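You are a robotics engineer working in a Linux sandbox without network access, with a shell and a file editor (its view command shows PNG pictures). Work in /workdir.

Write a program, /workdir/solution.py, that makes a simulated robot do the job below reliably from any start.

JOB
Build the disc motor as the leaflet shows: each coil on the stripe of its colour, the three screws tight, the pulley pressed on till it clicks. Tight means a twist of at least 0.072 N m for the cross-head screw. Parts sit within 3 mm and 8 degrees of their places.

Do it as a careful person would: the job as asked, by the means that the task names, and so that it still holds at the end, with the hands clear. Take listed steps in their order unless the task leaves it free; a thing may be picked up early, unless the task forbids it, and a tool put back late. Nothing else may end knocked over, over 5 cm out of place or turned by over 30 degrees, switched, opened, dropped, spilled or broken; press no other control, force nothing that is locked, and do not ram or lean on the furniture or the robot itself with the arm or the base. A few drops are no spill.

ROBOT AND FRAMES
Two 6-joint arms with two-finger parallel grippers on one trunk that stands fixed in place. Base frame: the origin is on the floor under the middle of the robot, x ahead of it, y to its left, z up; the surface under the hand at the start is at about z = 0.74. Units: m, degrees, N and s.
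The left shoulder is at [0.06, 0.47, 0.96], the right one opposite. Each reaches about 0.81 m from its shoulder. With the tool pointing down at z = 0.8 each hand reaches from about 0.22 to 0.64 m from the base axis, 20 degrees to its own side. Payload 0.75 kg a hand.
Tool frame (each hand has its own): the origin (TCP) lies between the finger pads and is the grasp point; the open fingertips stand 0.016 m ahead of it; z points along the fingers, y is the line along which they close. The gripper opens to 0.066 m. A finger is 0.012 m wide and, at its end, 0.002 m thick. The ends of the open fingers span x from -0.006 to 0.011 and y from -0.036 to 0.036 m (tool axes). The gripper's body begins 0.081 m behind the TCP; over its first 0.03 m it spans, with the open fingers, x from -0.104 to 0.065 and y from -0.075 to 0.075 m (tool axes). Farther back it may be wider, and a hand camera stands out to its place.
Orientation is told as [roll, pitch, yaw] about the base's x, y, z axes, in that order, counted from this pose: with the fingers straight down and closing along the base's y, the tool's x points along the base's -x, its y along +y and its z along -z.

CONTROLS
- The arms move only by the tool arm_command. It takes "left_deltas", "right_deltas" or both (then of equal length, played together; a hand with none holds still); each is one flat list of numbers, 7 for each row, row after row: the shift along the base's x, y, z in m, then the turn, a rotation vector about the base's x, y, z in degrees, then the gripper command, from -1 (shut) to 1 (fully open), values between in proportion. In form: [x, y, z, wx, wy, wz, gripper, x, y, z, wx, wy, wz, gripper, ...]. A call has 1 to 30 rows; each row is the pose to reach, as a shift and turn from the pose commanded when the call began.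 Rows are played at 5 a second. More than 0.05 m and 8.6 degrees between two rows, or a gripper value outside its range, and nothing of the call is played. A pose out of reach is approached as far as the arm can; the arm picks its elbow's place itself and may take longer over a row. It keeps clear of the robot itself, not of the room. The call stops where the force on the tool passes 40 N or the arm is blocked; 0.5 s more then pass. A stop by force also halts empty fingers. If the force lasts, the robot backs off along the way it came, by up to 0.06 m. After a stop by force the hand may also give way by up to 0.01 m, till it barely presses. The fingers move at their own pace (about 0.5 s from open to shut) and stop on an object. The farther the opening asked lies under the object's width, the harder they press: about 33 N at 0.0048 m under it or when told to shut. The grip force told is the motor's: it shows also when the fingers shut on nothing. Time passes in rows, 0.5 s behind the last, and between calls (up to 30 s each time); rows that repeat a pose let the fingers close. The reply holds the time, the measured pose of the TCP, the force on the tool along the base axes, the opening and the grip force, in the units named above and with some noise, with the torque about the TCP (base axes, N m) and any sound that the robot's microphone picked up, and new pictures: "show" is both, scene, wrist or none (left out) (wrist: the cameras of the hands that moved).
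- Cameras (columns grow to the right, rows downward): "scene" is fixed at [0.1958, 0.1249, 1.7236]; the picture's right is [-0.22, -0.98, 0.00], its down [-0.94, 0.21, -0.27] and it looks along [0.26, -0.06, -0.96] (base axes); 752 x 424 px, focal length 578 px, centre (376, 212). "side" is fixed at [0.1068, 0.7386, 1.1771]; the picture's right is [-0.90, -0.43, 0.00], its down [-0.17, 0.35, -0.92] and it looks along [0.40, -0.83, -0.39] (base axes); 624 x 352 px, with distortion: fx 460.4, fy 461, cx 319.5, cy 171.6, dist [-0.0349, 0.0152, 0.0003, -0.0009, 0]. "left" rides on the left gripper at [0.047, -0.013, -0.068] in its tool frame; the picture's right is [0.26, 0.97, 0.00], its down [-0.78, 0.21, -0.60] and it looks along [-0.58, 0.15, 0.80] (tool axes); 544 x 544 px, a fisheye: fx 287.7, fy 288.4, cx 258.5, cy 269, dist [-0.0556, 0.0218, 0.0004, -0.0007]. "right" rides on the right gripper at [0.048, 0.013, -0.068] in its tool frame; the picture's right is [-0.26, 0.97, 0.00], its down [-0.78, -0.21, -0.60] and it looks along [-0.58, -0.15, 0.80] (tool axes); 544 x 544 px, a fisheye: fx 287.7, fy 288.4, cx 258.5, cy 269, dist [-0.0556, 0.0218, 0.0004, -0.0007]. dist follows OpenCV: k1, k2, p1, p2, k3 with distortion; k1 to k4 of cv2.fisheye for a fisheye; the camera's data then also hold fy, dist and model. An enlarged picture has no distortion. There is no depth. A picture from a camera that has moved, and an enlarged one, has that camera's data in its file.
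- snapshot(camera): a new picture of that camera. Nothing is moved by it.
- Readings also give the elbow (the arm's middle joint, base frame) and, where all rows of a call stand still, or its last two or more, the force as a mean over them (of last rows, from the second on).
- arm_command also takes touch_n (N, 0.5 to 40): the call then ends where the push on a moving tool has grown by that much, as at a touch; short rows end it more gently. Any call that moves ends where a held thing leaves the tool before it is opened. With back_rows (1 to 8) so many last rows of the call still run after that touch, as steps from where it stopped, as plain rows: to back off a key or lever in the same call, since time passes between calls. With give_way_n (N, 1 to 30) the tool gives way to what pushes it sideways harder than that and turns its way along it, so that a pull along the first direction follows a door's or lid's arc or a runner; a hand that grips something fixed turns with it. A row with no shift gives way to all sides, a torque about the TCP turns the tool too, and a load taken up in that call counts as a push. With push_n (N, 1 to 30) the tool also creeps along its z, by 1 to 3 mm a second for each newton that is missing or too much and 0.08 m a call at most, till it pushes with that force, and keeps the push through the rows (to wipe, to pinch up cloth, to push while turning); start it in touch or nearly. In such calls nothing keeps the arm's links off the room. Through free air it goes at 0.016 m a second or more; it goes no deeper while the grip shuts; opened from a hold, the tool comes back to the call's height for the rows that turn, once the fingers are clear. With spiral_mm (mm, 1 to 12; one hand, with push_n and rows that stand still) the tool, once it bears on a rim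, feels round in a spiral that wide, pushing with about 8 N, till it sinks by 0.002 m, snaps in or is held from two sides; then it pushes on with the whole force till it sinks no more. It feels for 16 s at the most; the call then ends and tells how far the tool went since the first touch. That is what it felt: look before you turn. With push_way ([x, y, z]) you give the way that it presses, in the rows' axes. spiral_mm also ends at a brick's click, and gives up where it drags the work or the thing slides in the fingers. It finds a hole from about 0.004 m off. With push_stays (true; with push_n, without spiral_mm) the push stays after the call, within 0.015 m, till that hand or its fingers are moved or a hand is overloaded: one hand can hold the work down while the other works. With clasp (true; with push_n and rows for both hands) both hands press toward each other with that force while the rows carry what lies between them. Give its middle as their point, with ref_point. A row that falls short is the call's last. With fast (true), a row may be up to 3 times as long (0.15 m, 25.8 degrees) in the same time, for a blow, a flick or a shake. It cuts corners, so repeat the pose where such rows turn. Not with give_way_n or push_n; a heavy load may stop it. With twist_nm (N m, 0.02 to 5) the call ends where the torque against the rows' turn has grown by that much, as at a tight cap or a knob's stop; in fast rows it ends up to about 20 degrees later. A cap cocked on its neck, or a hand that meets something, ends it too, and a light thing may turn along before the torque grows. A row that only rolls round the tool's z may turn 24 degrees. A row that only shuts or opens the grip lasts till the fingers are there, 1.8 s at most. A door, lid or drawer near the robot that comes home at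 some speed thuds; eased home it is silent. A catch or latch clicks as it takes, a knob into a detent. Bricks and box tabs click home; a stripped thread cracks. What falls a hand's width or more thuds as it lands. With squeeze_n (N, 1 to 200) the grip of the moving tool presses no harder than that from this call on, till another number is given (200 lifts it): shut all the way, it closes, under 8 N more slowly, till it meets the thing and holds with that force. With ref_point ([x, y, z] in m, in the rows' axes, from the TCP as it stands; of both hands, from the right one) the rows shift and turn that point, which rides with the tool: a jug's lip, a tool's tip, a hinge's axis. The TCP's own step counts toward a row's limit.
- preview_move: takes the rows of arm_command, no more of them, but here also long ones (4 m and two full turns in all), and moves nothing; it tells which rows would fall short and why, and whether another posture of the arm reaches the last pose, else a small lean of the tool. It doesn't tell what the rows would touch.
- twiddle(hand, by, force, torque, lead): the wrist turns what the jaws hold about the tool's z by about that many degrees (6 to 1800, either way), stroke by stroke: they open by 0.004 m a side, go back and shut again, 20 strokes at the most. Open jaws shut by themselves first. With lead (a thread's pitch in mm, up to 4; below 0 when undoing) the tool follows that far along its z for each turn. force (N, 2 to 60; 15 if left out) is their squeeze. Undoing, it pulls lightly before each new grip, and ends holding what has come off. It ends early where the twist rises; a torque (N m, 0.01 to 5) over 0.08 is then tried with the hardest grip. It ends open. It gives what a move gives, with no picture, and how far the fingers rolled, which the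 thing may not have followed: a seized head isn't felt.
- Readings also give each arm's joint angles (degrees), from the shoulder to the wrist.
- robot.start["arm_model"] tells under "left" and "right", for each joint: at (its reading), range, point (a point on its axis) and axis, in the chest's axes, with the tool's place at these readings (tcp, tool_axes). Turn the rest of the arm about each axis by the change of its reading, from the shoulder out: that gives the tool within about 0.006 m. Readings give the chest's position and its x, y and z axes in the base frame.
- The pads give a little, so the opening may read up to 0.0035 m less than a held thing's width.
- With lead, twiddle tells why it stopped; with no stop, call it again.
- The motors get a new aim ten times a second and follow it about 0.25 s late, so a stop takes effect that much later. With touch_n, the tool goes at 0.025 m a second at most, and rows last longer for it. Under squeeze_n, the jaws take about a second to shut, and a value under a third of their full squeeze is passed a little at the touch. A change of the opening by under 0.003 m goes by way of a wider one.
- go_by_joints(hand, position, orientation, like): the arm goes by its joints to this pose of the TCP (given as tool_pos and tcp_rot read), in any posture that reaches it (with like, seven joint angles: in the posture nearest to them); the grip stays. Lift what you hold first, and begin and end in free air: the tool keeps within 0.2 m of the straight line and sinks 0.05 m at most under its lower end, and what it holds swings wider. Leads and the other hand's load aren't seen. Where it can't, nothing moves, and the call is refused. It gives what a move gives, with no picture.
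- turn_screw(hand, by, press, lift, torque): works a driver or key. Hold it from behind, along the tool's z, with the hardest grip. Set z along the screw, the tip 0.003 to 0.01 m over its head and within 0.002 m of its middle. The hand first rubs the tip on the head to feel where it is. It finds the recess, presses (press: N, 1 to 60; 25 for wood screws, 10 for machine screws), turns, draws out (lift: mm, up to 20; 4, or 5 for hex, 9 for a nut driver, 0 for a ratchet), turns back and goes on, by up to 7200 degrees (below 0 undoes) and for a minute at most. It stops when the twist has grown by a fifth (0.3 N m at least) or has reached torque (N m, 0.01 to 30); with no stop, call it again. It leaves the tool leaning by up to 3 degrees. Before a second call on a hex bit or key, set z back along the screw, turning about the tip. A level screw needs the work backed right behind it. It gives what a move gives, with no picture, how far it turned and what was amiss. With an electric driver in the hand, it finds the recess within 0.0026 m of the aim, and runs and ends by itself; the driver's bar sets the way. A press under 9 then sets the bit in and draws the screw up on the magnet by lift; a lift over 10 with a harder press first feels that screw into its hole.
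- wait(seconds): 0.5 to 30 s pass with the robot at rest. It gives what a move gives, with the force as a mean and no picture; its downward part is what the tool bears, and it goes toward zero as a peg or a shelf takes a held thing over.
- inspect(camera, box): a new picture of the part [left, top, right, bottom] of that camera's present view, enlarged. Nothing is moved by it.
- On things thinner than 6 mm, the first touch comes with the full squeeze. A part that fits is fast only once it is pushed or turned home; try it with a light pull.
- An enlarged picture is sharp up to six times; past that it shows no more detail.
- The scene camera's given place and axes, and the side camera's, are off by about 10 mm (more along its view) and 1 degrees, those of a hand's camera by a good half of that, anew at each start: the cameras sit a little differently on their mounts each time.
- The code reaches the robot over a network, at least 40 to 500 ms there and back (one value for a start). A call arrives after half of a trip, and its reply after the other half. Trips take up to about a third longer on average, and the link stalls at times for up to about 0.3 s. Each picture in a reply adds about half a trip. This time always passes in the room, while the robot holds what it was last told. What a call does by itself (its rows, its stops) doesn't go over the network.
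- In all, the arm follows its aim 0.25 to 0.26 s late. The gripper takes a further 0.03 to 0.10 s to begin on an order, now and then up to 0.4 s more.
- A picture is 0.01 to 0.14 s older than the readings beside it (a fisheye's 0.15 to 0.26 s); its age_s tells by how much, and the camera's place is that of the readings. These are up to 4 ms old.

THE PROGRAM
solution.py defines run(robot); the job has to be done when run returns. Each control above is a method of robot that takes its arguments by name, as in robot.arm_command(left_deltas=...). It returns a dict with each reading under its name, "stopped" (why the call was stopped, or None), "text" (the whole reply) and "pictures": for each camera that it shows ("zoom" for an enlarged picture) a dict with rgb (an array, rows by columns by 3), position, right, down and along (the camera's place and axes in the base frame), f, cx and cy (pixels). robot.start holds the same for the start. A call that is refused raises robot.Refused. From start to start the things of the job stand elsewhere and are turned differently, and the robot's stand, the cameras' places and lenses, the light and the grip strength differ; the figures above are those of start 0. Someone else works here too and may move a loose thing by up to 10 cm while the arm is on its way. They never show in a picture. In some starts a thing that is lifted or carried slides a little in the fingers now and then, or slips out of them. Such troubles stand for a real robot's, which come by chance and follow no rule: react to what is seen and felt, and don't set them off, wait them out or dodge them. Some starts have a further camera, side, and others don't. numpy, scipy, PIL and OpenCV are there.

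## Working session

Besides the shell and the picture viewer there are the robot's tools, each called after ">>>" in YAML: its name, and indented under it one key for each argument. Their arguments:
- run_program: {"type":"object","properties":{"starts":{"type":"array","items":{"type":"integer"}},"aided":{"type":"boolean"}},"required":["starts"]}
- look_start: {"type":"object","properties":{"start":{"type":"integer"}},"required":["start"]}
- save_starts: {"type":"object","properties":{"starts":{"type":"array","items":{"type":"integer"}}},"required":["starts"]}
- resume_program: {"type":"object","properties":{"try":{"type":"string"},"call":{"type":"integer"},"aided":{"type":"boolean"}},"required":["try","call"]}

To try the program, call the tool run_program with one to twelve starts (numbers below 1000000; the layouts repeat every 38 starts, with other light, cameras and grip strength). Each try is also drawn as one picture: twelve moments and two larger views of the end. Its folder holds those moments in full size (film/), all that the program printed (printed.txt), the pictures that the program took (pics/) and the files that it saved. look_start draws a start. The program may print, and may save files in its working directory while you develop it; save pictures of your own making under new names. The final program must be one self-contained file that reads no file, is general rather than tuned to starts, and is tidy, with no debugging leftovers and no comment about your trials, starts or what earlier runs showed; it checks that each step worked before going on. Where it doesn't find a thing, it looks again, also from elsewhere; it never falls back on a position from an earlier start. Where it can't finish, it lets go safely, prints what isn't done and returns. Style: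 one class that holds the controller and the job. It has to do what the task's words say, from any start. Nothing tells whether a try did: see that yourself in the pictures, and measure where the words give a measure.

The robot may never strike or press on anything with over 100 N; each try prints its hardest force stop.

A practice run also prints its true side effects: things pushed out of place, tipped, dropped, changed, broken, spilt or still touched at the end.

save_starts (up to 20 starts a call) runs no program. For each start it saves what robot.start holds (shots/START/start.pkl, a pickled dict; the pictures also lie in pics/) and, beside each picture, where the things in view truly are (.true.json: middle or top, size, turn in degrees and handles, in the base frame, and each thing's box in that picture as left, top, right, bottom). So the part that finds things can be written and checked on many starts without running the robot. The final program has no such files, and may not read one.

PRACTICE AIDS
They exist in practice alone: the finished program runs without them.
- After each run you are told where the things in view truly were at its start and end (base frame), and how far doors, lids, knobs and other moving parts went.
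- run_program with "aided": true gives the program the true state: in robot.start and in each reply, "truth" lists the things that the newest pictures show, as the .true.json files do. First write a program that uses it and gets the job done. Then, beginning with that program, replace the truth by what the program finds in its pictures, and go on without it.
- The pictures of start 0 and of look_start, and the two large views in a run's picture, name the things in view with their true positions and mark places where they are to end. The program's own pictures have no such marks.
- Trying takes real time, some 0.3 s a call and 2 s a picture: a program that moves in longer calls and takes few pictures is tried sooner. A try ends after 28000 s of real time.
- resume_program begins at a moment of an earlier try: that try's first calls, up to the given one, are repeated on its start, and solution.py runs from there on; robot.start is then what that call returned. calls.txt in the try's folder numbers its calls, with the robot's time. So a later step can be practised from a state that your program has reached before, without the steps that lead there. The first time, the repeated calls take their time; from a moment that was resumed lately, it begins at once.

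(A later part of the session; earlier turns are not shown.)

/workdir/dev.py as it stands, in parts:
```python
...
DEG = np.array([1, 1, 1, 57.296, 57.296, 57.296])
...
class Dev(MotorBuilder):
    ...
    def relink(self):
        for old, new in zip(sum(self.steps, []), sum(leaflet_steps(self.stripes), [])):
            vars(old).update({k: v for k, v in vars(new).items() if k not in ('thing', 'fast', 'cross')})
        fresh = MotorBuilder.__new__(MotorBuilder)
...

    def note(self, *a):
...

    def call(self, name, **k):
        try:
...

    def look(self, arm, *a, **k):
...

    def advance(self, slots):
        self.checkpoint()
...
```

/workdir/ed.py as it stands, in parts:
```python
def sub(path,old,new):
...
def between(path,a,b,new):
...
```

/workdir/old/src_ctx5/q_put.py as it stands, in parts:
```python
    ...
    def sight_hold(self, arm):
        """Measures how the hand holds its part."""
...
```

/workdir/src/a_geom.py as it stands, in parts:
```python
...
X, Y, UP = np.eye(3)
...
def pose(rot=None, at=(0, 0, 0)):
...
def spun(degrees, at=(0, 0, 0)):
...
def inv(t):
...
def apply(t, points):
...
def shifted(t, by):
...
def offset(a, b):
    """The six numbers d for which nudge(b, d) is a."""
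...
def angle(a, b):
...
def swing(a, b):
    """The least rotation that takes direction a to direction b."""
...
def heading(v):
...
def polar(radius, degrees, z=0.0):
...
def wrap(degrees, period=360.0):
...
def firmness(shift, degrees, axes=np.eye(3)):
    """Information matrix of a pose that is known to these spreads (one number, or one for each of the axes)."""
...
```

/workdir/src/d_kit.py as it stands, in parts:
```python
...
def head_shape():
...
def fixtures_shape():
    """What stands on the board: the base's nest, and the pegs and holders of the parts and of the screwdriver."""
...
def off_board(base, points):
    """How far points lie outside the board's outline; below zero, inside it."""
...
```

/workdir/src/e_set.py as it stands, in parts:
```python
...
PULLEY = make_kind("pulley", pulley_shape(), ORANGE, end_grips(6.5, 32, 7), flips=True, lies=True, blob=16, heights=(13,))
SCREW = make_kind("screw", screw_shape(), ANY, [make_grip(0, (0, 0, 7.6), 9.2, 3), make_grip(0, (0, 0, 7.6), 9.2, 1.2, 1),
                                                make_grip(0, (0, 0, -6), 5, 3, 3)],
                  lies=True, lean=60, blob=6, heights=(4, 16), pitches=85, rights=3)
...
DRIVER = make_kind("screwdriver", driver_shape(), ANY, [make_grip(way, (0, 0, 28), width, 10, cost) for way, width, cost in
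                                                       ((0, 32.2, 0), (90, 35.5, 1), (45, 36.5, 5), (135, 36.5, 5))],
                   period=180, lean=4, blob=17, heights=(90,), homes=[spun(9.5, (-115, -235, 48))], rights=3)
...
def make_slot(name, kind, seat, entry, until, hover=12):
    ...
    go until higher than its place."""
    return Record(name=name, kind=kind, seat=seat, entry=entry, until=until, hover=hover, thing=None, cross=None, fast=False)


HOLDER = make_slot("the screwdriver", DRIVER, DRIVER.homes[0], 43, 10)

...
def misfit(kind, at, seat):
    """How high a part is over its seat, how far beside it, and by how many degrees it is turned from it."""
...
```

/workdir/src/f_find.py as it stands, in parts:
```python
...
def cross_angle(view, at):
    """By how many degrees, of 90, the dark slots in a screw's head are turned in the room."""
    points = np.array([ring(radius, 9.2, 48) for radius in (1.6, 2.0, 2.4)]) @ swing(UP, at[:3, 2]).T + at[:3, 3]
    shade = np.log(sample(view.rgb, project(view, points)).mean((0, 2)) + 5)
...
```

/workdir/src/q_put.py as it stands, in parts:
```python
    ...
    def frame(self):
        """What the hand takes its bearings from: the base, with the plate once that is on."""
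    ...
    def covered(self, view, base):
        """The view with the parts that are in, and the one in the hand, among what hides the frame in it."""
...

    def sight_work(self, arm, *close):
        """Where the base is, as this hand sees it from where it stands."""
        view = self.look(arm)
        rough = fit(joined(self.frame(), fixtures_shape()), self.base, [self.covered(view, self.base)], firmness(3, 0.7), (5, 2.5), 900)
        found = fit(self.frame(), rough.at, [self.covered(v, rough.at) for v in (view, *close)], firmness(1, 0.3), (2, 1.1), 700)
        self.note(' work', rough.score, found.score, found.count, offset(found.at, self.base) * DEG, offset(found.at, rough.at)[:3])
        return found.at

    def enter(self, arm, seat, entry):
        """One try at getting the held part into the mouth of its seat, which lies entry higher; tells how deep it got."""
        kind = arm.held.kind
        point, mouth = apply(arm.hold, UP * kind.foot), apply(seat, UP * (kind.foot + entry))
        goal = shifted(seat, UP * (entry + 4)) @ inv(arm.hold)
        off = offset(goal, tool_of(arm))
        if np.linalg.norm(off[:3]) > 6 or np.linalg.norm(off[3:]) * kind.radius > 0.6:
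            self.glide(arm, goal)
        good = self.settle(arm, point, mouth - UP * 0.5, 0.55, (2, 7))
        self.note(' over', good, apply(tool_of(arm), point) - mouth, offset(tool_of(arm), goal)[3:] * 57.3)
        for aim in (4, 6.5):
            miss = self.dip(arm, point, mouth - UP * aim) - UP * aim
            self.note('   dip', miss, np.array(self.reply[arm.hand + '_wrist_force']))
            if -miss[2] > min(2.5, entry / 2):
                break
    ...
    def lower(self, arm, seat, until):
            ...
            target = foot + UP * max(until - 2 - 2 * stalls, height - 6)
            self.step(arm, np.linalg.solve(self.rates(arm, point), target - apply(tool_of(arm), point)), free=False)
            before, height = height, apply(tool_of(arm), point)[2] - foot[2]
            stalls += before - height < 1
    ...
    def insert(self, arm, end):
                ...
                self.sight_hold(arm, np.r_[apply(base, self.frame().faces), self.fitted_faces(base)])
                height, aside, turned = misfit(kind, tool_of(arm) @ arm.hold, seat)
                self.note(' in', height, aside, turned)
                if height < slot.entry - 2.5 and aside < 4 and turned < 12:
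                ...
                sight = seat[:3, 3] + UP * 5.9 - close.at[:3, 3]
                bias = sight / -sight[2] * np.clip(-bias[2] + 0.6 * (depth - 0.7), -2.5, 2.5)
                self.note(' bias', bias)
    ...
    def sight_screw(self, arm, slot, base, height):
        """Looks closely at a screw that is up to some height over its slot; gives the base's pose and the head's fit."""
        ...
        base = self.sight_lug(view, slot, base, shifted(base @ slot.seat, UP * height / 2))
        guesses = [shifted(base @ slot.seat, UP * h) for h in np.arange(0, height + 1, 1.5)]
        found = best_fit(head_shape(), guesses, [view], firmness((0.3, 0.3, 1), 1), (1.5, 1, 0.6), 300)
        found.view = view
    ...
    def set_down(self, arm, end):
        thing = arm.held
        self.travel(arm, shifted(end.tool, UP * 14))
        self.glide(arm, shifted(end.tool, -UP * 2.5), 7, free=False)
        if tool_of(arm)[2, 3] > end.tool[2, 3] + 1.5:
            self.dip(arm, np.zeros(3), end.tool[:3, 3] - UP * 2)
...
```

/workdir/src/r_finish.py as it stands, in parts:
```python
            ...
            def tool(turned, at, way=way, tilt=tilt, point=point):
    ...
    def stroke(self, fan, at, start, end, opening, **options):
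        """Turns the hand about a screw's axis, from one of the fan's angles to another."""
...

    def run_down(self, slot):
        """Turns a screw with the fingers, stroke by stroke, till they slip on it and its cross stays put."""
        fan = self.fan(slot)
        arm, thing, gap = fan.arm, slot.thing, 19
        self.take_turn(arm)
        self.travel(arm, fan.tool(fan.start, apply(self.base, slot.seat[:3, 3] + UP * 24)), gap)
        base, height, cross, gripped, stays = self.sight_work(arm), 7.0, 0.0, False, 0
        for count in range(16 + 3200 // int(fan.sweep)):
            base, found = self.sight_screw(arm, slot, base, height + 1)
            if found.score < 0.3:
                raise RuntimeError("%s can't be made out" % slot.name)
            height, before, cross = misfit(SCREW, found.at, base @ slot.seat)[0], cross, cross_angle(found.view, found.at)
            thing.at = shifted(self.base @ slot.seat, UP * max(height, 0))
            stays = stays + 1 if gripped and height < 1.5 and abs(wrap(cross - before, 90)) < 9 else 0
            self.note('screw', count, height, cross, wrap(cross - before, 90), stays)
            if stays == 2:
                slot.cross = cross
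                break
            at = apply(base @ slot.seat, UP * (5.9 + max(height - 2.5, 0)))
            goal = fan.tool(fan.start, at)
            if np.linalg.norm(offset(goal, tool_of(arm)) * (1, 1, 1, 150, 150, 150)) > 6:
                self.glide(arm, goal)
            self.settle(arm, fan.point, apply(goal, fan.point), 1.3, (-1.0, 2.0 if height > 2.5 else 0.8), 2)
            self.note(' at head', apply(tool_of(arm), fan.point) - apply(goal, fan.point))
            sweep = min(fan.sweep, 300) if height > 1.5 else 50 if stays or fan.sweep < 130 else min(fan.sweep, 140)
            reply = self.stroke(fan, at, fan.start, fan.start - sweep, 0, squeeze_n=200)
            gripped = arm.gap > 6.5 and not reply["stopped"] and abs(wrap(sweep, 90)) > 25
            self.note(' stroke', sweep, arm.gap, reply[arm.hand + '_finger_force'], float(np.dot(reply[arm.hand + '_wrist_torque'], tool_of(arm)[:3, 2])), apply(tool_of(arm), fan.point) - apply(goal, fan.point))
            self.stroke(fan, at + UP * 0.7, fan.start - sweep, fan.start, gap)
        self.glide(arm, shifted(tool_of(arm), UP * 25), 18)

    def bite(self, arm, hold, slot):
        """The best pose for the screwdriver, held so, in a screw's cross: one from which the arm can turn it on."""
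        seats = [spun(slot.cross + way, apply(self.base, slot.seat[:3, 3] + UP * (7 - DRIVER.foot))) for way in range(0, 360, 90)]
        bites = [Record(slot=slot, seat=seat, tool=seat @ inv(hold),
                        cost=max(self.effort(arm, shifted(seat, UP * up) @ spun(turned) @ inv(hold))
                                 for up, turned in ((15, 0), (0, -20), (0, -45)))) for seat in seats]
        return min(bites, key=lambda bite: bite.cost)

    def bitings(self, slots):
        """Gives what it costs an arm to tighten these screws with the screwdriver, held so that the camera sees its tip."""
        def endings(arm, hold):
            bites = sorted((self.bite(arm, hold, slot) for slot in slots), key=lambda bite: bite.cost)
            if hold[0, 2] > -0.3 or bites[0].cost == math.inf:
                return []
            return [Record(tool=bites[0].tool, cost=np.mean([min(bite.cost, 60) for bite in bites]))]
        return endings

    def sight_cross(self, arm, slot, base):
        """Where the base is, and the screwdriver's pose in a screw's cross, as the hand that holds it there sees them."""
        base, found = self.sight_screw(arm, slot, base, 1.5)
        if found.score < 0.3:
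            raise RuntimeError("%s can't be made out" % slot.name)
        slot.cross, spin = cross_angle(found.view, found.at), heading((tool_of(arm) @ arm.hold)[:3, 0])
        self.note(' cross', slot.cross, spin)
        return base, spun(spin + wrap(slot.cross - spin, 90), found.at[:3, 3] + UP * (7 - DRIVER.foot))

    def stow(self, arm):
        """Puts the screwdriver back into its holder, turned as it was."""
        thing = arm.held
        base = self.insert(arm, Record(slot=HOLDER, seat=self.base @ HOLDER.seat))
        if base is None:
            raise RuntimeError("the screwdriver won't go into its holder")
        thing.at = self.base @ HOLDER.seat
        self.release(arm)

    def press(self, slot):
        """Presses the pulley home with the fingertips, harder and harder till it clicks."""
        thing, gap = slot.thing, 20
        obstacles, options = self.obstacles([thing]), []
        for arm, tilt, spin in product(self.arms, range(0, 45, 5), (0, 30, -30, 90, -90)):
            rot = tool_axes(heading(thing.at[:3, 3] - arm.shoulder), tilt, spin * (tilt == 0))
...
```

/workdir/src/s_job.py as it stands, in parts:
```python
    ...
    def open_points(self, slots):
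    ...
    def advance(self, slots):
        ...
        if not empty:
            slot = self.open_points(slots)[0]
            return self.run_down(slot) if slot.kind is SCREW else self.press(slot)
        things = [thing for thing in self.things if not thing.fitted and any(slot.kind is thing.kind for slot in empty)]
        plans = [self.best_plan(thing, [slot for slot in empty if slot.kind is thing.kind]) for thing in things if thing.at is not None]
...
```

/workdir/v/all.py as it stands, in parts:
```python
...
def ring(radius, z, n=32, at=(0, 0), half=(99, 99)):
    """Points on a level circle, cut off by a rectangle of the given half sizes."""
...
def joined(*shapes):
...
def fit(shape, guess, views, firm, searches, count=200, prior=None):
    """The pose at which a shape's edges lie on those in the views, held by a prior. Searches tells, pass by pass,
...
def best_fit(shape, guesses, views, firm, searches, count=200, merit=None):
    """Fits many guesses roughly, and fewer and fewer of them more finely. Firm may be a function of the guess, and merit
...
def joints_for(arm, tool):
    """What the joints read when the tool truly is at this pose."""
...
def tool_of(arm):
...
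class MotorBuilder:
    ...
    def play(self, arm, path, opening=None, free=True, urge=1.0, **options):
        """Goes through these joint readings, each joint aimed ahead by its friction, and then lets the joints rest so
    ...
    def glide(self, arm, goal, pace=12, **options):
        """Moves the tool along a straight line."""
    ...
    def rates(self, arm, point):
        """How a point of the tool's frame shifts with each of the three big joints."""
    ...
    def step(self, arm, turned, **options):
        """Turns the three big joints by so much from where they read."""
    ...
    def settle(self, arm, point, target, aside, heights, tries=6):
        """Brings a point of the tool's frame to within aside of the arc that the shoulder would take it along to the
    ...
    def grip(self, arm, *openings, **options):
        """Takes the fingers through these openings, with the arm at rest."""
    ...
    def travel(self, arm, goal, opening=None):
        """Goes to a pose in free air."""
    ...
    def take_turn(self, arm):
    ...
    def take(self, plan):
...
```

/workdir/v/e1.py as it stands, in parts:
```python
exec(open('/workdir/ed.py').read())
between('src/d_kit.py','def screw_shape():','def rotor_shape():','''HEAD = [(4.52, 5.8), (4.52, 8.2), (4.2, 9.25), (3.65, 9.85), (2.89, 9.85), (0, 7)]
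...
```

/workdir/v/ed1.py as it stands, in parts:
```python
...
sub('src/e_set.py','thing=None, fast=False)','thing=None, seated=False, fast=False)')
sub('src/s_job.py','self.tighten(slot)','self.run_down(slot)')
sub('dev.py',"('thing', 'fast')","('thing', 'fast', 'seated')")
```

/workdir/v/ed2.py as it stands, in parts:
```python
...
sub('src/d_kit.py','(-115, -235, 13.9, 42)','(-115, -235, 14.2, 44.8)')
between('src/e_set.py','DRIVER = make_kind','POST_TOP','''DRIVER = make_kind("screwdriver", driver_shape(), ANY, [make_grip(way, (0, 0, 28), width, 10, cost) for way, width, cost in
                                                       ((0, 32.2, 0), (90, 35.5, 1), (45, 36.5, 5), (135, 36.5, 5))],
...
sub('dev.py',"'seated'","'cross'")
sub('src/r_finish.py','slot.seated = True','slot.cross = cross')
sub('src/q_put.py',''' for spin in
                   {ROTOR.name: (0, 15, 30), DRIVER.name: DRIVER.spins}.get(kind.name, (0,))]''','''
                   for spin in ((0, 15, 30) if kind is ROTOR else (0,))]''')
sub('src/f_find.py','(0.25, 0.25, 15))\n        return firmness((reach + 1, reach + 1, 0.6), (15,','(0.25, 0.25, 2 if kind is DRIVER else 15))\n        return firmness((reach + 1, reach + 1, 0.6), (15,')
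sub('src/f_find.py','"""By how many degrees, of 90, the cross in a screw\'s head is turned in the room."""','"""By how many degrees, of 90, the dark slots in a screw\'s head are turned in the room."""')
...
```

```bash
cd /workdir && cp -r src old/src_ctx8 && cat > v/e2.py <<'E'
exec(open('/workdir/ed.py').read())
sub('src/f_find.py','''    points = np.array([ring(radius, 9.2, 48) for radius in (1.6, 2.0, 2.4)]) @ swing(UP, at[:3, 2]).T + at[:3, 3]''',
 '''    points = np.array([ring(radius, 7 + radius, 72) for radius in (2.3, 2.6)]) @ swing(UP, at[:3, 2]).T + at[:3, 3]''')
sub('src/e_set.py','hover=hover, thing=None, cross=None, fast=False)','hover=hover, thing=None, down=False, cross=None,\n                  fast=False)')
sub('src/e_set.py','DRIVER.homes[0], 43, 10)','DRIVER.homes[0], 43, 12)')

between('src/q_put.py','    def sight_work(','    def enter(','''    def sight_work(self, arm, *close):
        """Where the base is, as this hand sees it from where it stands."""
        view, fits = self.look(arm), []
        for searches in ((5, 2.5), (14, 8, 4, 2.5)):
            rough = fit(joined(self.frame(), fixtures_shape()), self.base, [self.covered(view, self.base)],
                        firmness(0.6 * searches[0], 0.14 * searches[0]), searches, 900)
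            fits.append(fit(self.frame(), rough.at, [self.covered(v, rough.at) for v in (view, *close)], firmness(1, 0.3), (2, 1.1), 700))
            self.note(' work', rough.score, fits[-1].score, fits[-1].count, offset(fits[-1].at, self.base) * DEG)
            if fits[-1].score > 0.58:
                break
        return max(fits, key=lambda found: found.score).at

    def follow(self, before, after):
        """Takes note that the board has slid by as much as the base was seen to move; gives the base's pose moved so."""
        shift = (after - before)[:3, 3] * (1, 1, 0)
        for thing in self.things:
            if thing.at is not None and off_board(self.base, thing.at[:3, 3]) < 0:
                thing.at = shifted(thing.at, shift)
        self.base, self.furniture, self.fixed = shifted(self.base, shift), self.furniture + shift, self.fixed + shift
        return shifted(before, shift)

''')
sub('src/q_put.py','''            self.step(arm, np.linalg.solve(self.rates(arm, point), target - apply(tool_of(arm), point)), free=False)
''','''            goal = shifted(seat, target - foot) @ inv(arm.hold)
            if np.linalg.norm(offset(goal, tool_of(arm))[3:]) * arm.held.kind.radius > 1.5:
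                self.glide(arm, goal, free=False)
            else:
                self.step(arm, np.linalg.solve(self.rates(arm, point), target - apply(tool_of(arm), point)), free=False)
''')
sub('src/q_put.py','''                height, aside, turned = misfit(kind, tool_of(arm) @ arm.hold, seat)
                self.note(' in', height, aside, turned)''','''                foot = pose(None, UP * kind.foot)
                height, aside, turned = misfit(kind, tool_of(arm) @ arm.hold @ foot, seat @ foot)
                self.note(' in', height, aside, turned)''')
sub('src/q_put.py','0.6 * (depth - 0.7)','0.6 * (depth - 0.5)')
sub('src/q_put.py','for h in np.arange(0, height + 1, 1.5)]\n        found = best_fit(head_shape()','for h in np.arange(0, max(height, 0) + 1, 1.5)]\n        found = best_fit(head_shape()')
sub('src/q_put.py','''        thing = arm.held
        slots = [slot for step in self.steps''','''        thing = arm.held
        if thing.kind is DRIVER:
            return self.stow(arm)
        slots = [slot for step in self.steps''')

between('src/r_finish.py','    def run_down(','    def bite(','''    def run_down(self, slot):
        """Turns a screw with the fingers, stroke by stroke, till they slip on it and its cross stays put. The last strokes
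        are such that a cross that has followed them doesn't look as it did."""
        fan = self.fan(slot)
        arm, thing, gap = fan.arm, slot.thing, 19
        telling = max(sweep for sweep in range(40, min(fan.sweep, 140) + 1, 10) if abs(wrap(sweep, 90)) >= 30)
        self.take_turn(arm)
        self.travel(arm, fan.tool(fan.start, apply(self.base, slot.seat[:3, 3] + UP * 24)), gap)
        base, height, cross, tested, stays = self.sight_work(arm), 7.0, 0.0, False, 0
        for count in range(16 + 3200 // int(fan.sweep)):
            seen, found = self.sight_screw(arm, slot, base, height + 1)
            if found.score < 0.35:
                self.glide(arm, shifted(tool_of(arm), UP * 25), 18)
                if count == 0:
                    slot.thing, thing.fitted = None, False
                    self.lose(thing, thing.at)
                raise RuntimeError("%s can't be made out" % slot.name)
            base = self.follow(base, seen)
            height, before, cross = misfit(SCREW, found.at, seen @ slot.seat)[0], cross, cross_angle(found.view, found.at)
            thing.at = shifted(self.base @ slot.seat, UP * max(height, 0))
            stays = stays + 1 if tested and height < 1.4 and abs(wrap(cross - before, 90)) < 9 else 0
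            self.note('screw', count, height, cross, wrap(cross - before, 90), stays)
            if stays == 2:
                slot.down = True
                break
            at = apply(seen @ slot.seat, UP * (5.7 + max(height - 2, 0)))
            goal = fan.tool(fan.start, at)
            if np.linalg.norm(offset(goal, tool_of(arm)) * (1, 1, 1, 150, 150, 150)) > 6:
                self.glide(arm, goal)
            self.settle(arm, fan.point, apply(goal, fan.point), 1.3, (-1.0, 2.0 if height > 2 else 1.0), 2 + (height < 2))
            self.note(' at head', apply(tool_of(arm), fan.point) - apply(goal, fan.point))
            sweep = 40 if stays else telling if height < 0.8 or count * fan.sweep > 2600 else min(fan.sweep, 300)
            reply = self.stroke(fan, at, fan.start, fan.start - sweep, 0, squeeze_n=200)
            tested = arm.gap > 6.5 and not reply["stopped"] and abs(wrap(sweep, 90)) >= 30
            self.note(' stroke', sweep, arm.gap, reply[arm.hand + '_finger_force'], float(np.dot(reply[arm.hand + '_wrist_torque'], tool_of(arm)[:3, 2])), apply(tool_of(arm), fan.point) - apply(goal, fan.point))
            self.stroke(fan, at + UP * 0.7, fan.start - sweep, fan.start, gap)
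        self.glide(arm, shifted(tool_of(arm), UP * 25), 18)

''')
between('src/r_finish.py','    def bite(','    def stow(','''    def bite(self, arm, hold, slot):
        """The best pose for the screwdriver, held so, in a screw's cross: one from which the arm can turn it on."""
        seats = [spun(slot.cross + way, apply(self.base, slot.seat[:3, 3] + UP * (7 - DRIVER.foot))) for way in range(0, 360, 90)]
        bites = [Record(slot=slot, seat=seat, tool=seat @ inv(hold),
                        cost=max(self.effort(arm, shifted(seat, UP * up) @ spun(turned) @ inv(hold))
                                 for up, turned in ((15, 0), (0, -20), (0, -40)))) for seat in seats]
        return min(bites, key=lambda bite: bite.cost)

    def bitings(self, slots):
        """Gives what it costs an arm to tighten these screws with the screwdriver, held so that the camera sees its tip."""
        def endings(arm, hold):
            bites = sorted((self.bite(arm, hold, slot) for slot in slots), key=lambda bite: bite.cost)
            if hold[0, 2] > -0.3 or bites[0].cost == math.inf:
                return []
            return [Record(tool=bites[0].tool, cost=np.mean([min(bite.cost, 40) for bite in bites]))]
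        return endings

    def twist(self, arm, seat, by):
        """Leans on the screwdriver in a cross and turns it. It wedges there, so it is turned back a little on its way out."""
        def path(*stages):
            return [joints_for(arm, shifted(seat, UP * up) @ spun(-turned) @ inv(arm.hold)) for up, turned in stages]
        reply = self.play(arm, path(*((-4, turned) for turned in np.linspace(0, by, 2 + int(by / 4)))), free=False)
        self.note(' twist', by, np.array(reply[arm.hand + '_wrist_force']), np.array(reply[arm.hand + '_wrist_torque']), apply(tool_of(arm) @ arm.hold, UP * DRIVER.foot) - apply(seat, UP * DRIVER.foot))
        by = -heading((inv(seat) @ tool_of(arm) @ arm.hold)[:3, 0])
        self.play(arm, path((-2, by - 4), (0, by - 8), (2, by - 8), (3, by - 3), (5, by - 11), (8, by - 7), (13, by - 7)), free=False)

    def drive(self, arm, slot):
        """Turns a screw that is down on with the screwdriver. Each degree adds about 0.01 N m, so it is tight, with a good
        margin, once its cross is seen to have gone round by 15."""
        bite = self.bite(arm, arm.hold, slot)
        if bite.cost == math.inf:
            return
        self.travel(arm, shifted(bite.tool, UP * 14))
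        base = self.sight_work(arm)
        for attempt in range(6):
            self.sight_hold(arm)
            seen, found = self.sight_screw(arm, slot, base, 0)
            if found.score < 0.35:
                raise RuntimeError("%s can't be made out" % slot.name)
            base, cross = self.follow(base, seen), cross_angle(found.view, found.at)
            slot.turned += wrap(slot.cross - cross - 20, 90) + 20 if slot.bitten else 0
            slot.cross, slot.fast = cross, slot.turned > 15
            self.note(' cross', cross, slot.turned, self.truths())
            if slot.fast or attempt == 5:
                return
            spin = heading(bite.seat[:3, 0])
            seat = spun(spin + wrap(cross - spin + 15, 90) - 15, apply(seen @ slot.seat, UP * (7 - DRIVER.foot)))
            self.enter(arm, shifted(seat, polar(0.6 * math.sqrt(max(attempt - 1, 0)), 137.5 * attempt)), 3)
            slot.bitten = True
            self.twist(arm, seat, 37 - max(slot.turned, 0))
            self.glide(arm, shifted(bite.seat, UP * 14) @ inv(arm.hold), 25)

    def tighten(self, slots):
        """Fetches the screwdriver for these screws, and puts it back."""
        thing = next(thing for thing in self.things if thing.kind is DRIVER)
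        if thing.at is None:
            return self.search(thing)
        plan = self.plan(thing, self.bitings(slots), 80)
        if plan.cost == math.inf:
            self.lose(thing, thing.at)
            raise RuntimeError("no grip is found for the screwdriver")
        self.note('PLAN driver', plan.arm.hand, plan.cost, plan.grip.width, np.degrees(joints_for(plan.arm, plan.take.tool)).round(), angle(plan.hold[:3, 2], -UP))
        if self.take(plan):
            self.sight_hold(plan.arm)
            for slot in slots:
                self.drive(plan.arm, slot)
            self.stow(plan.arm)

''')
sub('src/r_finish.py','slot.down = True','slot.cross = cross')
sub('src/e_set.py','thing=None, down=False, cross=None,\n                  fast=False)','thing=None, cross=None, bitten=False,\n                  turned=0.0, fast=False)')
sub('src/s_job.py','''            slot = self.open_points(slots)[0]
            return self.run_down(slot) if slot.kind is SCREW else self.press(slot)
''','''            return self.fasten(self.open_points(slots))
''')
sub('src/s_job.py','''    def advance(self, slots):''','''    def fasten(self, slots):
        if slots[0].kind is PULLEY:
            return self.press(slots[0])
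        high = [slot for slot in slots if slot.cross is None]
        return self.run_down(high[0]) if high else self.tighten(slots)

    def advance(self, slots):''')
sub('dev.py','''    def call(self, name, **k):''','''    def truths(self):
        return [(t['yaw'], t['centre']) for t in self.reply.get('truth', []) if ('head screw' in t['name'] or 'driver' in t['name']) and t['centre'][2] > 0.8]

    def call(self, name, **k):''')
sub('dev.py',"('thing', 'fast', 'cross')","('thing', 'fast', 'cross', 'bitten', 'turned')")
E
python3 v/e2.py && ./mk.sh final && cat src/a_geom.py | sed -n 1,110p && sed -n 1,232p src/f_find.py
```

```text
"""Builds the disc motor of the leaflet with two soft-jointed arms and the cameras on their hands.

Lengths are in mm, angles in degrees (those of joints in radians); poses are 4 x 4 matrices.
"""
import math
from itertools import product
from types import SimpleNamespace as Record

import cv2
import numpy as np
from scipy.optimize import least_squares
from scipy.spatial import ConvexHull, cKDTree
from scipy.spatial.transform import Rotation

# ---------------------------------------------------------------------------------------------------- geometry

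X, Y, UP = np.eye(3)


def unit(v):
    v = np.asarray(v, float)
    return v / np.maximum(np.linalg.norm(v, axis=-1, keepdims=True), 1e-12)


def span(a, b):
    """The level distance between two points."""
    return math.hypot(a[0] - b[0], a[1] - b[1])


def turn(axis, degrees):
    return cv2.Rodrigues(unit(axis) * math.radians(degrees))[0]


def pose(rot=None, at=(0, 0, 0)):
    out = np.eye(4)
    if rot is not None:
        out[:3, :3] = rot
    out[:3, 3] = at
    return out


def spun(degrees, at=(0, 0, 0)):
    return pose(turn(UP, degrees), at)


def inv(t):
    return pose(t[:3, :3].T, -t[:3, :3].T @ t[:3, 3])


def apply(t, points):
    return np.asarray(points, float) @ t[:3, :3].T + t[:3, 3]


def shifted(t, by):
    return pose(t[:3, :3], t[:3, 3] + by)


def nudge(t, d):
    """The pose shifted by d[:3] and turned about its own origin by the rotation vector d[3:] (radians)."""
    return pose(cv2.Rodrigues(np.array(d[3:], float))[0] @ t[:3, :3], t[:3, 3] + d[:3])


def offset(a, b):
    """The six numbers d for which nudge(b, d) is a."""
    return np.r_[a[:3, 3] - b[:3, 3], Rotation.from_matrix(a[:3, :3] @ b[:3, :3].T).as_rotvec()]


def angle(a, b):
    return math.degrees(math.acos(np.clip(unit(a) @ unit(b), -1, 1)))


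def swing(a, b):
    """The least rotation that takes direction a to direction b."""
    axis = np.cross(unit(a), unit(b))
    return turn(axis if np.linalg.norm(axis) > 1e-9 else np.cross(a, (0.3, 0.8, 0.5)), angle(a, b))


def heading(v):
    return math.degrees(math.atan2(v[1], v[0]))


def polar(radius, degrees, z=0.0):
    return np.array([radius * math.cos(math.radians(degrees)), radius * math.sin(math.radians(degrees)), z])


def wrap(degrees, period=360.0):
    return (degrees + period / 2) % period - period / 2


def ramp(x, lo, hi):
    return np.clip((x - lo) / (hi - lo), 0, 1)


def grid_of(x, y, z):
    return np.stack(np.broadcast_arrays(x[:, None], y[None], z), -1).astype(float)


def firmness(shift, degrees, axes=np.eye(3)):
    """Information matrix of a pose that is known to these spreads (one number, or one for each of the axes)."""
    both = np.kron(np.eye(2), axes)
    return both @ np.diag(np.r_[np.ones(3) / np.square(shift), np.ones(3) / np.square(np.radians(degrees))]) @ both.T


# ---------------------------------------------------------------------------------------------------- finding


def hidden_pixels(view, faces):
    mask = np.zeros(view.rgb.shape[:2], np.uint8)
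    sizes = np.linalg.norm(faces - np.roll(faces, 1, 1), axis=2).max(1)
    for some, n in ((faces[sizes <= 30], 1), (faces[sizes > 30], 6)):
        share = np.arange(n)[:, None, None, None] / n
        rims = project(view, some * (1 - share) + np.roll(some, -1, 1) * share)
        for rim in rims.transpose(1, 2, 0, 3).reshape(-1, 3 * n, 2).round().astype(np.int32):
            cv2.fillPoly(mask, [rim], 255)
    return cv2.dilate(mask, np.ones((5, 5), np.uint8))


def shown(view, points):
    """The pixels of an array of points, and whether they are in plain sight."""
    pixels = project(view, points)
    return pixels, in_frame(view, pixels) & (sample(hidden_pixels(view, view.screens), pixels) == 0)


def votes(views, measure, points):
    """The mean, over the views that show them, of a measure of the picture at an array of points."""
    total, weight = 0.0, 0.15
    for view in views:
        pixels, seen = shown(view, points)
        near = seen * np.minimum(250 / np.linalg.norm(points - view.at[:3, 3], axis=-1), 1.3) ** 2
        total, weight = total + near * sample(measure(view).astype(np.float32), pixels), weight + near
    return total / weight


def painted(*paints):
    return lambda view: np.max([suits(view.rgb / view.white, paint) for paint in paints], axis=0)


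def rough_white(view):
    rgb = view.rgb[::4, ::4].reshape(-1, 3)
    return np.percentile(rgb[(rgb.min(1) > 0.55 * rgb.max(1)) & (rgb.max(1) > 60)], 35, axis=0)


def find_base(view):
    """Looks for the star of six stripes, and fits the base there."""
    x, y, k = np.arange(150, 800, 3.0), np.arange(-550, 550, 3.0), np.arange(-30, 31) * 3.0
    vivid = votes([view], painted(RED, YELLOW, BLUE), grid_of(x, y, BOARD + 12))
    radius, way = np.hypot(k[:, None], k[None]), np.degrees(np.arctan2(k[None], k[:, None]))
    peaks = []
    for yaw in (0, 15, -30, -15):
        stripe = (abs(np.radians(wrap(way - yaw - 30, 60))) * radius < 8) & (radius > 30) & (radius < 72)
        match = cv2.filter2D(vivid, -1, stripe / stripe.sum() - (radius < 90) / (radius < 90).sum())
        for _ in range(2):
            i, j = np.unravel_index(match.argmax(), match.shape)
            peaks.append((match[i, j], x[i], y[j], yaw))
            cv2.circle(match, (int(j), int(i)), 12, 0, -1)
    guesses = [spun(yaw + more, (x, y, BOARD)) for _, x, y, yaw in sorted(peaks)[-4:] for more in (0, 60)]
    found = best_fit(base_shape(), guesses, [view], firmness(20, 5), (24, 14, 8, 4, 2), 300)
    x0, x1, y0, y1 = BOARD_EDGES
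    inside = grid_of(np.linspace(x0, x1, 12), np.linspace(y0, y1, 24), 0)

    def greenness(at):
        return suits(sample(view.rgb, project(view, apply(at, inside))) / view.white, GREEN).mean()

    found.at = min((found.at @ spun(way) for way in POSTS), key=greenness)
    return found


def board_white(views, base):
    x0, x1, y0, y1 = BOARD_EDGES
    grid, colours = grid_of(np.arange(x0 + 10, x1 - 10, 8), np.arange(y0 + 10, y1 - 10, 8), 0), []
    for view in views:
        pixels, seen = shown(view, apply(base, grid))
        colours.append(sample(view.rgb, pixels)[seen & (np.linalg.norm(grid, axis=-1) > 90)])
    return np.median(np.concatenate(colours), axis=0)


def read_stripes(views, base):
    """The colour of the stripe under each core."""
    points = np.array([apply(base @ spun(way), grid_of(np.arange(48, 70, 3), np.arange(-5, 6, 5), 12)).reshape(-1, 3)
                       for way in CORES])
    return tuple(np.array(list(COILS))[np.argmax([votes(views, painted(paint), points).mean(1) for paint in COILS], axis=0)])


def find_leaflet(views, base):
    """The middle of the leaflet's foot: the near edge of the big patch beyond the board that isn't table."""
    x, y = np.arange(BOARD_EDGES[1] + 4, 300, 2.0), np.arange(-450, 450, 2.0)
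    patch = votes(views, lambda view: 1 - painted(GREEN)(view), apply(base, grid_of(x, y, TABLE - BOARD))) > 0.55
    patch = cv2.morphologyEx(patch.astype(np.uint8), cv2.MORPH_OPEN, np.ones((21, 21), np.uint8))
    y, foot = y[patch.any(0)], x[patch.argmax(0)[patch.any(0)]]
    if len(y) < 100:
        return None
    on = abs(y - np.median(y)) < 150
    for tolerance in (15, 6, 6):
        line = np.polyfit(y[on], foot[on], 1)
        on = abs(np.polyval(line, y) - foot) < tolerance
    middle = (y[on].min() + y[on].max()) / 2
    return base @ spun(-math.degrees(math.atan(line[0])), (np.polyval(line, middle), middle, TABLE - BOARD))


def evidence(kind):
    """A measure of how much each pixel of a view looks like a part of this kind."""
    def dark_spots(view):
        light, green = view.rgb[..., 1], painted(GREEN)(view)
        disc = cv2.getStructuringElement(cv2.MORPH_ELLIPSE, (21, 21))
        darker = ramp(1 - light / (cv2.morphologyEx(light, cv2.MORPH_CLOSE, disc) + 1), 0.12, 0.4)
        return np.maximum(darker * (1 - green), cv2.morphologyEx(green, cv2.MORPH_BLACKHAT, disc))

    def edginess(view):
        grey = np.log(view.rgb[..., 0] + view.rgb[..., 1] + 30)
        return ramp(cv2.morphologyEx(grey, cv2.MORPH_GRADIENT, np.ones((5, 5), np.uint8)), 0.08, 0.3)

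    def wound(view):
        flange = painted(kind.paint)(view)
        return np.maximum(flange, painted(WIRE)(view) * cv2.dilate(flange, np.ones((19, 19), np.uint8)))

    return dark_spots if kind is SCREW else edginess if kind.paint == ANY else wound if kind.paint in COILS else painted(kind.paint)


def spots(views, base, kind, count, known):
    """The places, clear of the known faces, where the views best agree that something looks like a part of this kind."""
    corner, size, measure = np.array([-230, -440]), kind.blob, evidence(kind)
    points = apply(base, grid_of(np.arange(corner[0], 290, 2), np.arange(corner[1], 500, 2), 0))
    points[..., 2] = ground(base, points)
    layers = [votes(views, measure, points + UP * height) for height in kind.heights]
    weight, out = np.max([cv2.GaussianBlur(layer, (0, 0), size / 3.3) - cv2.GaussianBlur(layer, (0, 0), size * 0.7)
                          for layer in layers], axis=0), []
    if kind.paint == ANY:
        for face in ((apply(inv(base), known)[..., :2] - corner) / 2).round().astype(np.int32):
            cv2.polylines(cv2.fillPoly(weight, [face[:, ::-1].copy()], 0), [face[:, ::-1].copy()], True, 0, 4)
    least = max(0.03, 0.25 * weight.max())
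    while len(out) < count and weight.max() > least:
        i, j = np.unravel_index(weight.argmax(), weight.shape)
        out.append(points[i, j])
        cv2.circle(weight, (int(j), int(i)), int(size * 0.85), 0, -1)
    return out


def attitudes(kind):
    """The ways in which a part may be turned when it rests somewhere: upright, leaning, lying or upside down."""
    leans = [(0, 0)] + [(kind.lean, way) for way in range(0, 360, 60)]
    if kind.lies:
        leans += [(82.5, way) for way in range(0, 360, 30)] if kind is SCREW else [(90, way) for way in range(0, 180, 30)]
    leans += [(180, 0)] * (kind is SCREW or kind is PLATE)
    return [turn(polar(1, way), tilt) @ turn(UP, spin) for tilt, way in leans for spin in kind.spins[::1 + (tilt == 90)]]


def best_views(views, point, count):
    """The nearest views that show a point, from different sides as far as possible."""
    left = [view for view in views if in_frame(view, project(view, point), 14) and unhidden(view.screens, view.at[:3, 3], point[None])[0]]
    chosen = []
    while left and len(chosen) < count:
        def merit(view):
            apart = min([angle(view.at[:3, 3] - point, other.at[:3, 3] - point) for other in chosen] + [25])
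            return view.focal[0] / np.linalg.norm(view.at[:3, 3] - point) * (apart + 15)
        chosen.append(left.pop(int(np.argmax([merit(view) for view in left]))))
    return chosen


def near_view(view, point, radius):
    """The view with only those screens that may hide something within a radius of a point."""
    sight = point - view.at[:3, 3]
    corners = view.screens - view.at[:3, 3]
    middle, size = corners.mean(1), np.linalg.norm(corners - corners.mean(1, keepdims=True), axis=2).max(1, initial=0)
    return view_with(view, screens=view.screens[np.linalg.norm(np.cross(middle, unit(sight)), axis=1) < radius + size])


def strip_support(at, views):
    """How well the views bear out that a coil has its pale strip on top, along its x, and nothing like it below."""
    support, weight = 0.0, 0.3
    for view, side in product(views, (1, -1)):
        facing = unit(view.at[:3, 3] - at[:3, 3]) @ at[:3, 2] * side
        points = apply(at, grid_of(np.array([-8.5, 0, 8.5]), np.array([-8.5, 0, 8.5]), 9.3 * side)).reshape(9, 3)[[1, 7, 3, 5]]
        if facing > 0.2 and unhidden(view.screens, view.at[:3, 3], points).all():
            rgb = sample(view.rgb, project(view, points[None]))[0] / view.white
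            vivid = np.ptp(rgb, axis=1) / (rgb.max(1) + 0.05)
            paler = 1 - vivid[:2].sum() / (vivid[2:].sum() + 0.02)
            support += facing * (min(paler, 0.4) - 0.15 if side > 0 else 0.15 - min(abs(paler), 0.4))
            weight += facing
    return support / weight


def rests_flat(at):
    return abs(at[2, 2]) > 0.99999 or abs(at[2, 2]) < 1e-4


def recognise(views, kind, guesses, reach, older=()):
    """The pose, within reach of one of the guesses, in which a part of this kind best explains the views. A guess that
    stands or lies flat keeps its height and its tilt, and is the likelier for it."""
    views = [near_view(view, np.mean([guess[:3, 3] for guess in guesses], axis=0), kind.radius + 20) for view in views]

    def firm(at):
        if not rests_flat(at):
            return firmness(reach + 1, 15)
        if abs(at[2, 2]) > 0.5:
            return firmness((reach + 1, reach + 1, 0.6), (0.25, 0.25, 2 if kind is DRIVER else 15))
        return firmness((reach + 1, reach + 1, 0.6), (15, 0.25, 15), np.c_[at[:3, 2], np.cross(UP, at[:3, 2]), UP])

    def merit(one):
        colours = one.score if kind.paint == ANY else np.mean([likeness(kind.shape, one.at, view) for view in views])
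        return (one.score + colours) / 2 - 0.05 * (not rests_flat(one.prior))

    found = best_fit(kind.shape, guesses, views, firm, np.geomspace(1.3 * reach + 1.5, 1.5, 6), 160, merit)
    if kind.paint in COILS and found.score > kind.sure:
        at = flattened(found.at) if rests_flat(found.prior) else found.at
        ways = [best_fit(kind.shape, [at @ pose(turn(X, flip) @ turn(UP, spin))], views, firm, (2.5, 1.5), 120, merit)
                for flip in (0, 180) for spin in (0, 90)]
        found = max(ways, key=lambda way: way.score + strip_support(way.at, views + list(older)))
    found.at = right_way_up(kind, flattened(found.at) if rests_flat(found.prior) else found.at)
    return found


def find_parts(views, base, kind, count, known, taken):
    """Up to count poses of parts of a kind: in their holders, or wherever the views show one. Known are the faces of all
    else that stands about, and taken the poses of the parts of this kind that are accounted for."""
    finds, masked = [], [view_with(view, screens=np.r_[view.screens, known]) for view in views]
    places = [[base @ home @ spun(spin) for spin in kind.spins] for home in kind.homes]
    for stage in range(2):
        finds += [recognise(best_views(masked, guesses[0][:3, 3] + UP * min(kind.top, 8), 3), kind, guesses, min(kind.blob / 2, 12))
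                  for guesses in places]
        poses = []
        for found in sorted(finds, key=lambda found: -found.score):
            if found.score > kind.sure and all(np.linalg.norm(found.at[:3, 3] - at[:3, 3]) > 1.3 * kind.blob for at in poses + taken):
                poses.append(found.at)
        if len(poses) >= count or stage:
            return poses[:count]
        places = [[resting(base, kind, rot, point) for rot in attitudes(kind)] for point in spots(masked, base, kind, 2 * count + 1, known)]


def cross_angle(view, at):
    """By how many degrees, of 90, the dark slots in a screw's head are turned in the room."""
    points = np.array([ring(radius, 7 + radius, 72) for radius in (2.3, 2.6)]) @ swing(UP, at[:3, 2]).T + at[:3, 3]
    shade = np.log(sample(view.rgb, project(view, points)).mean((0, 2)) + 5)
    return -np.angle(-np.fft.fft(shade)[4], deg=True) / 4
```

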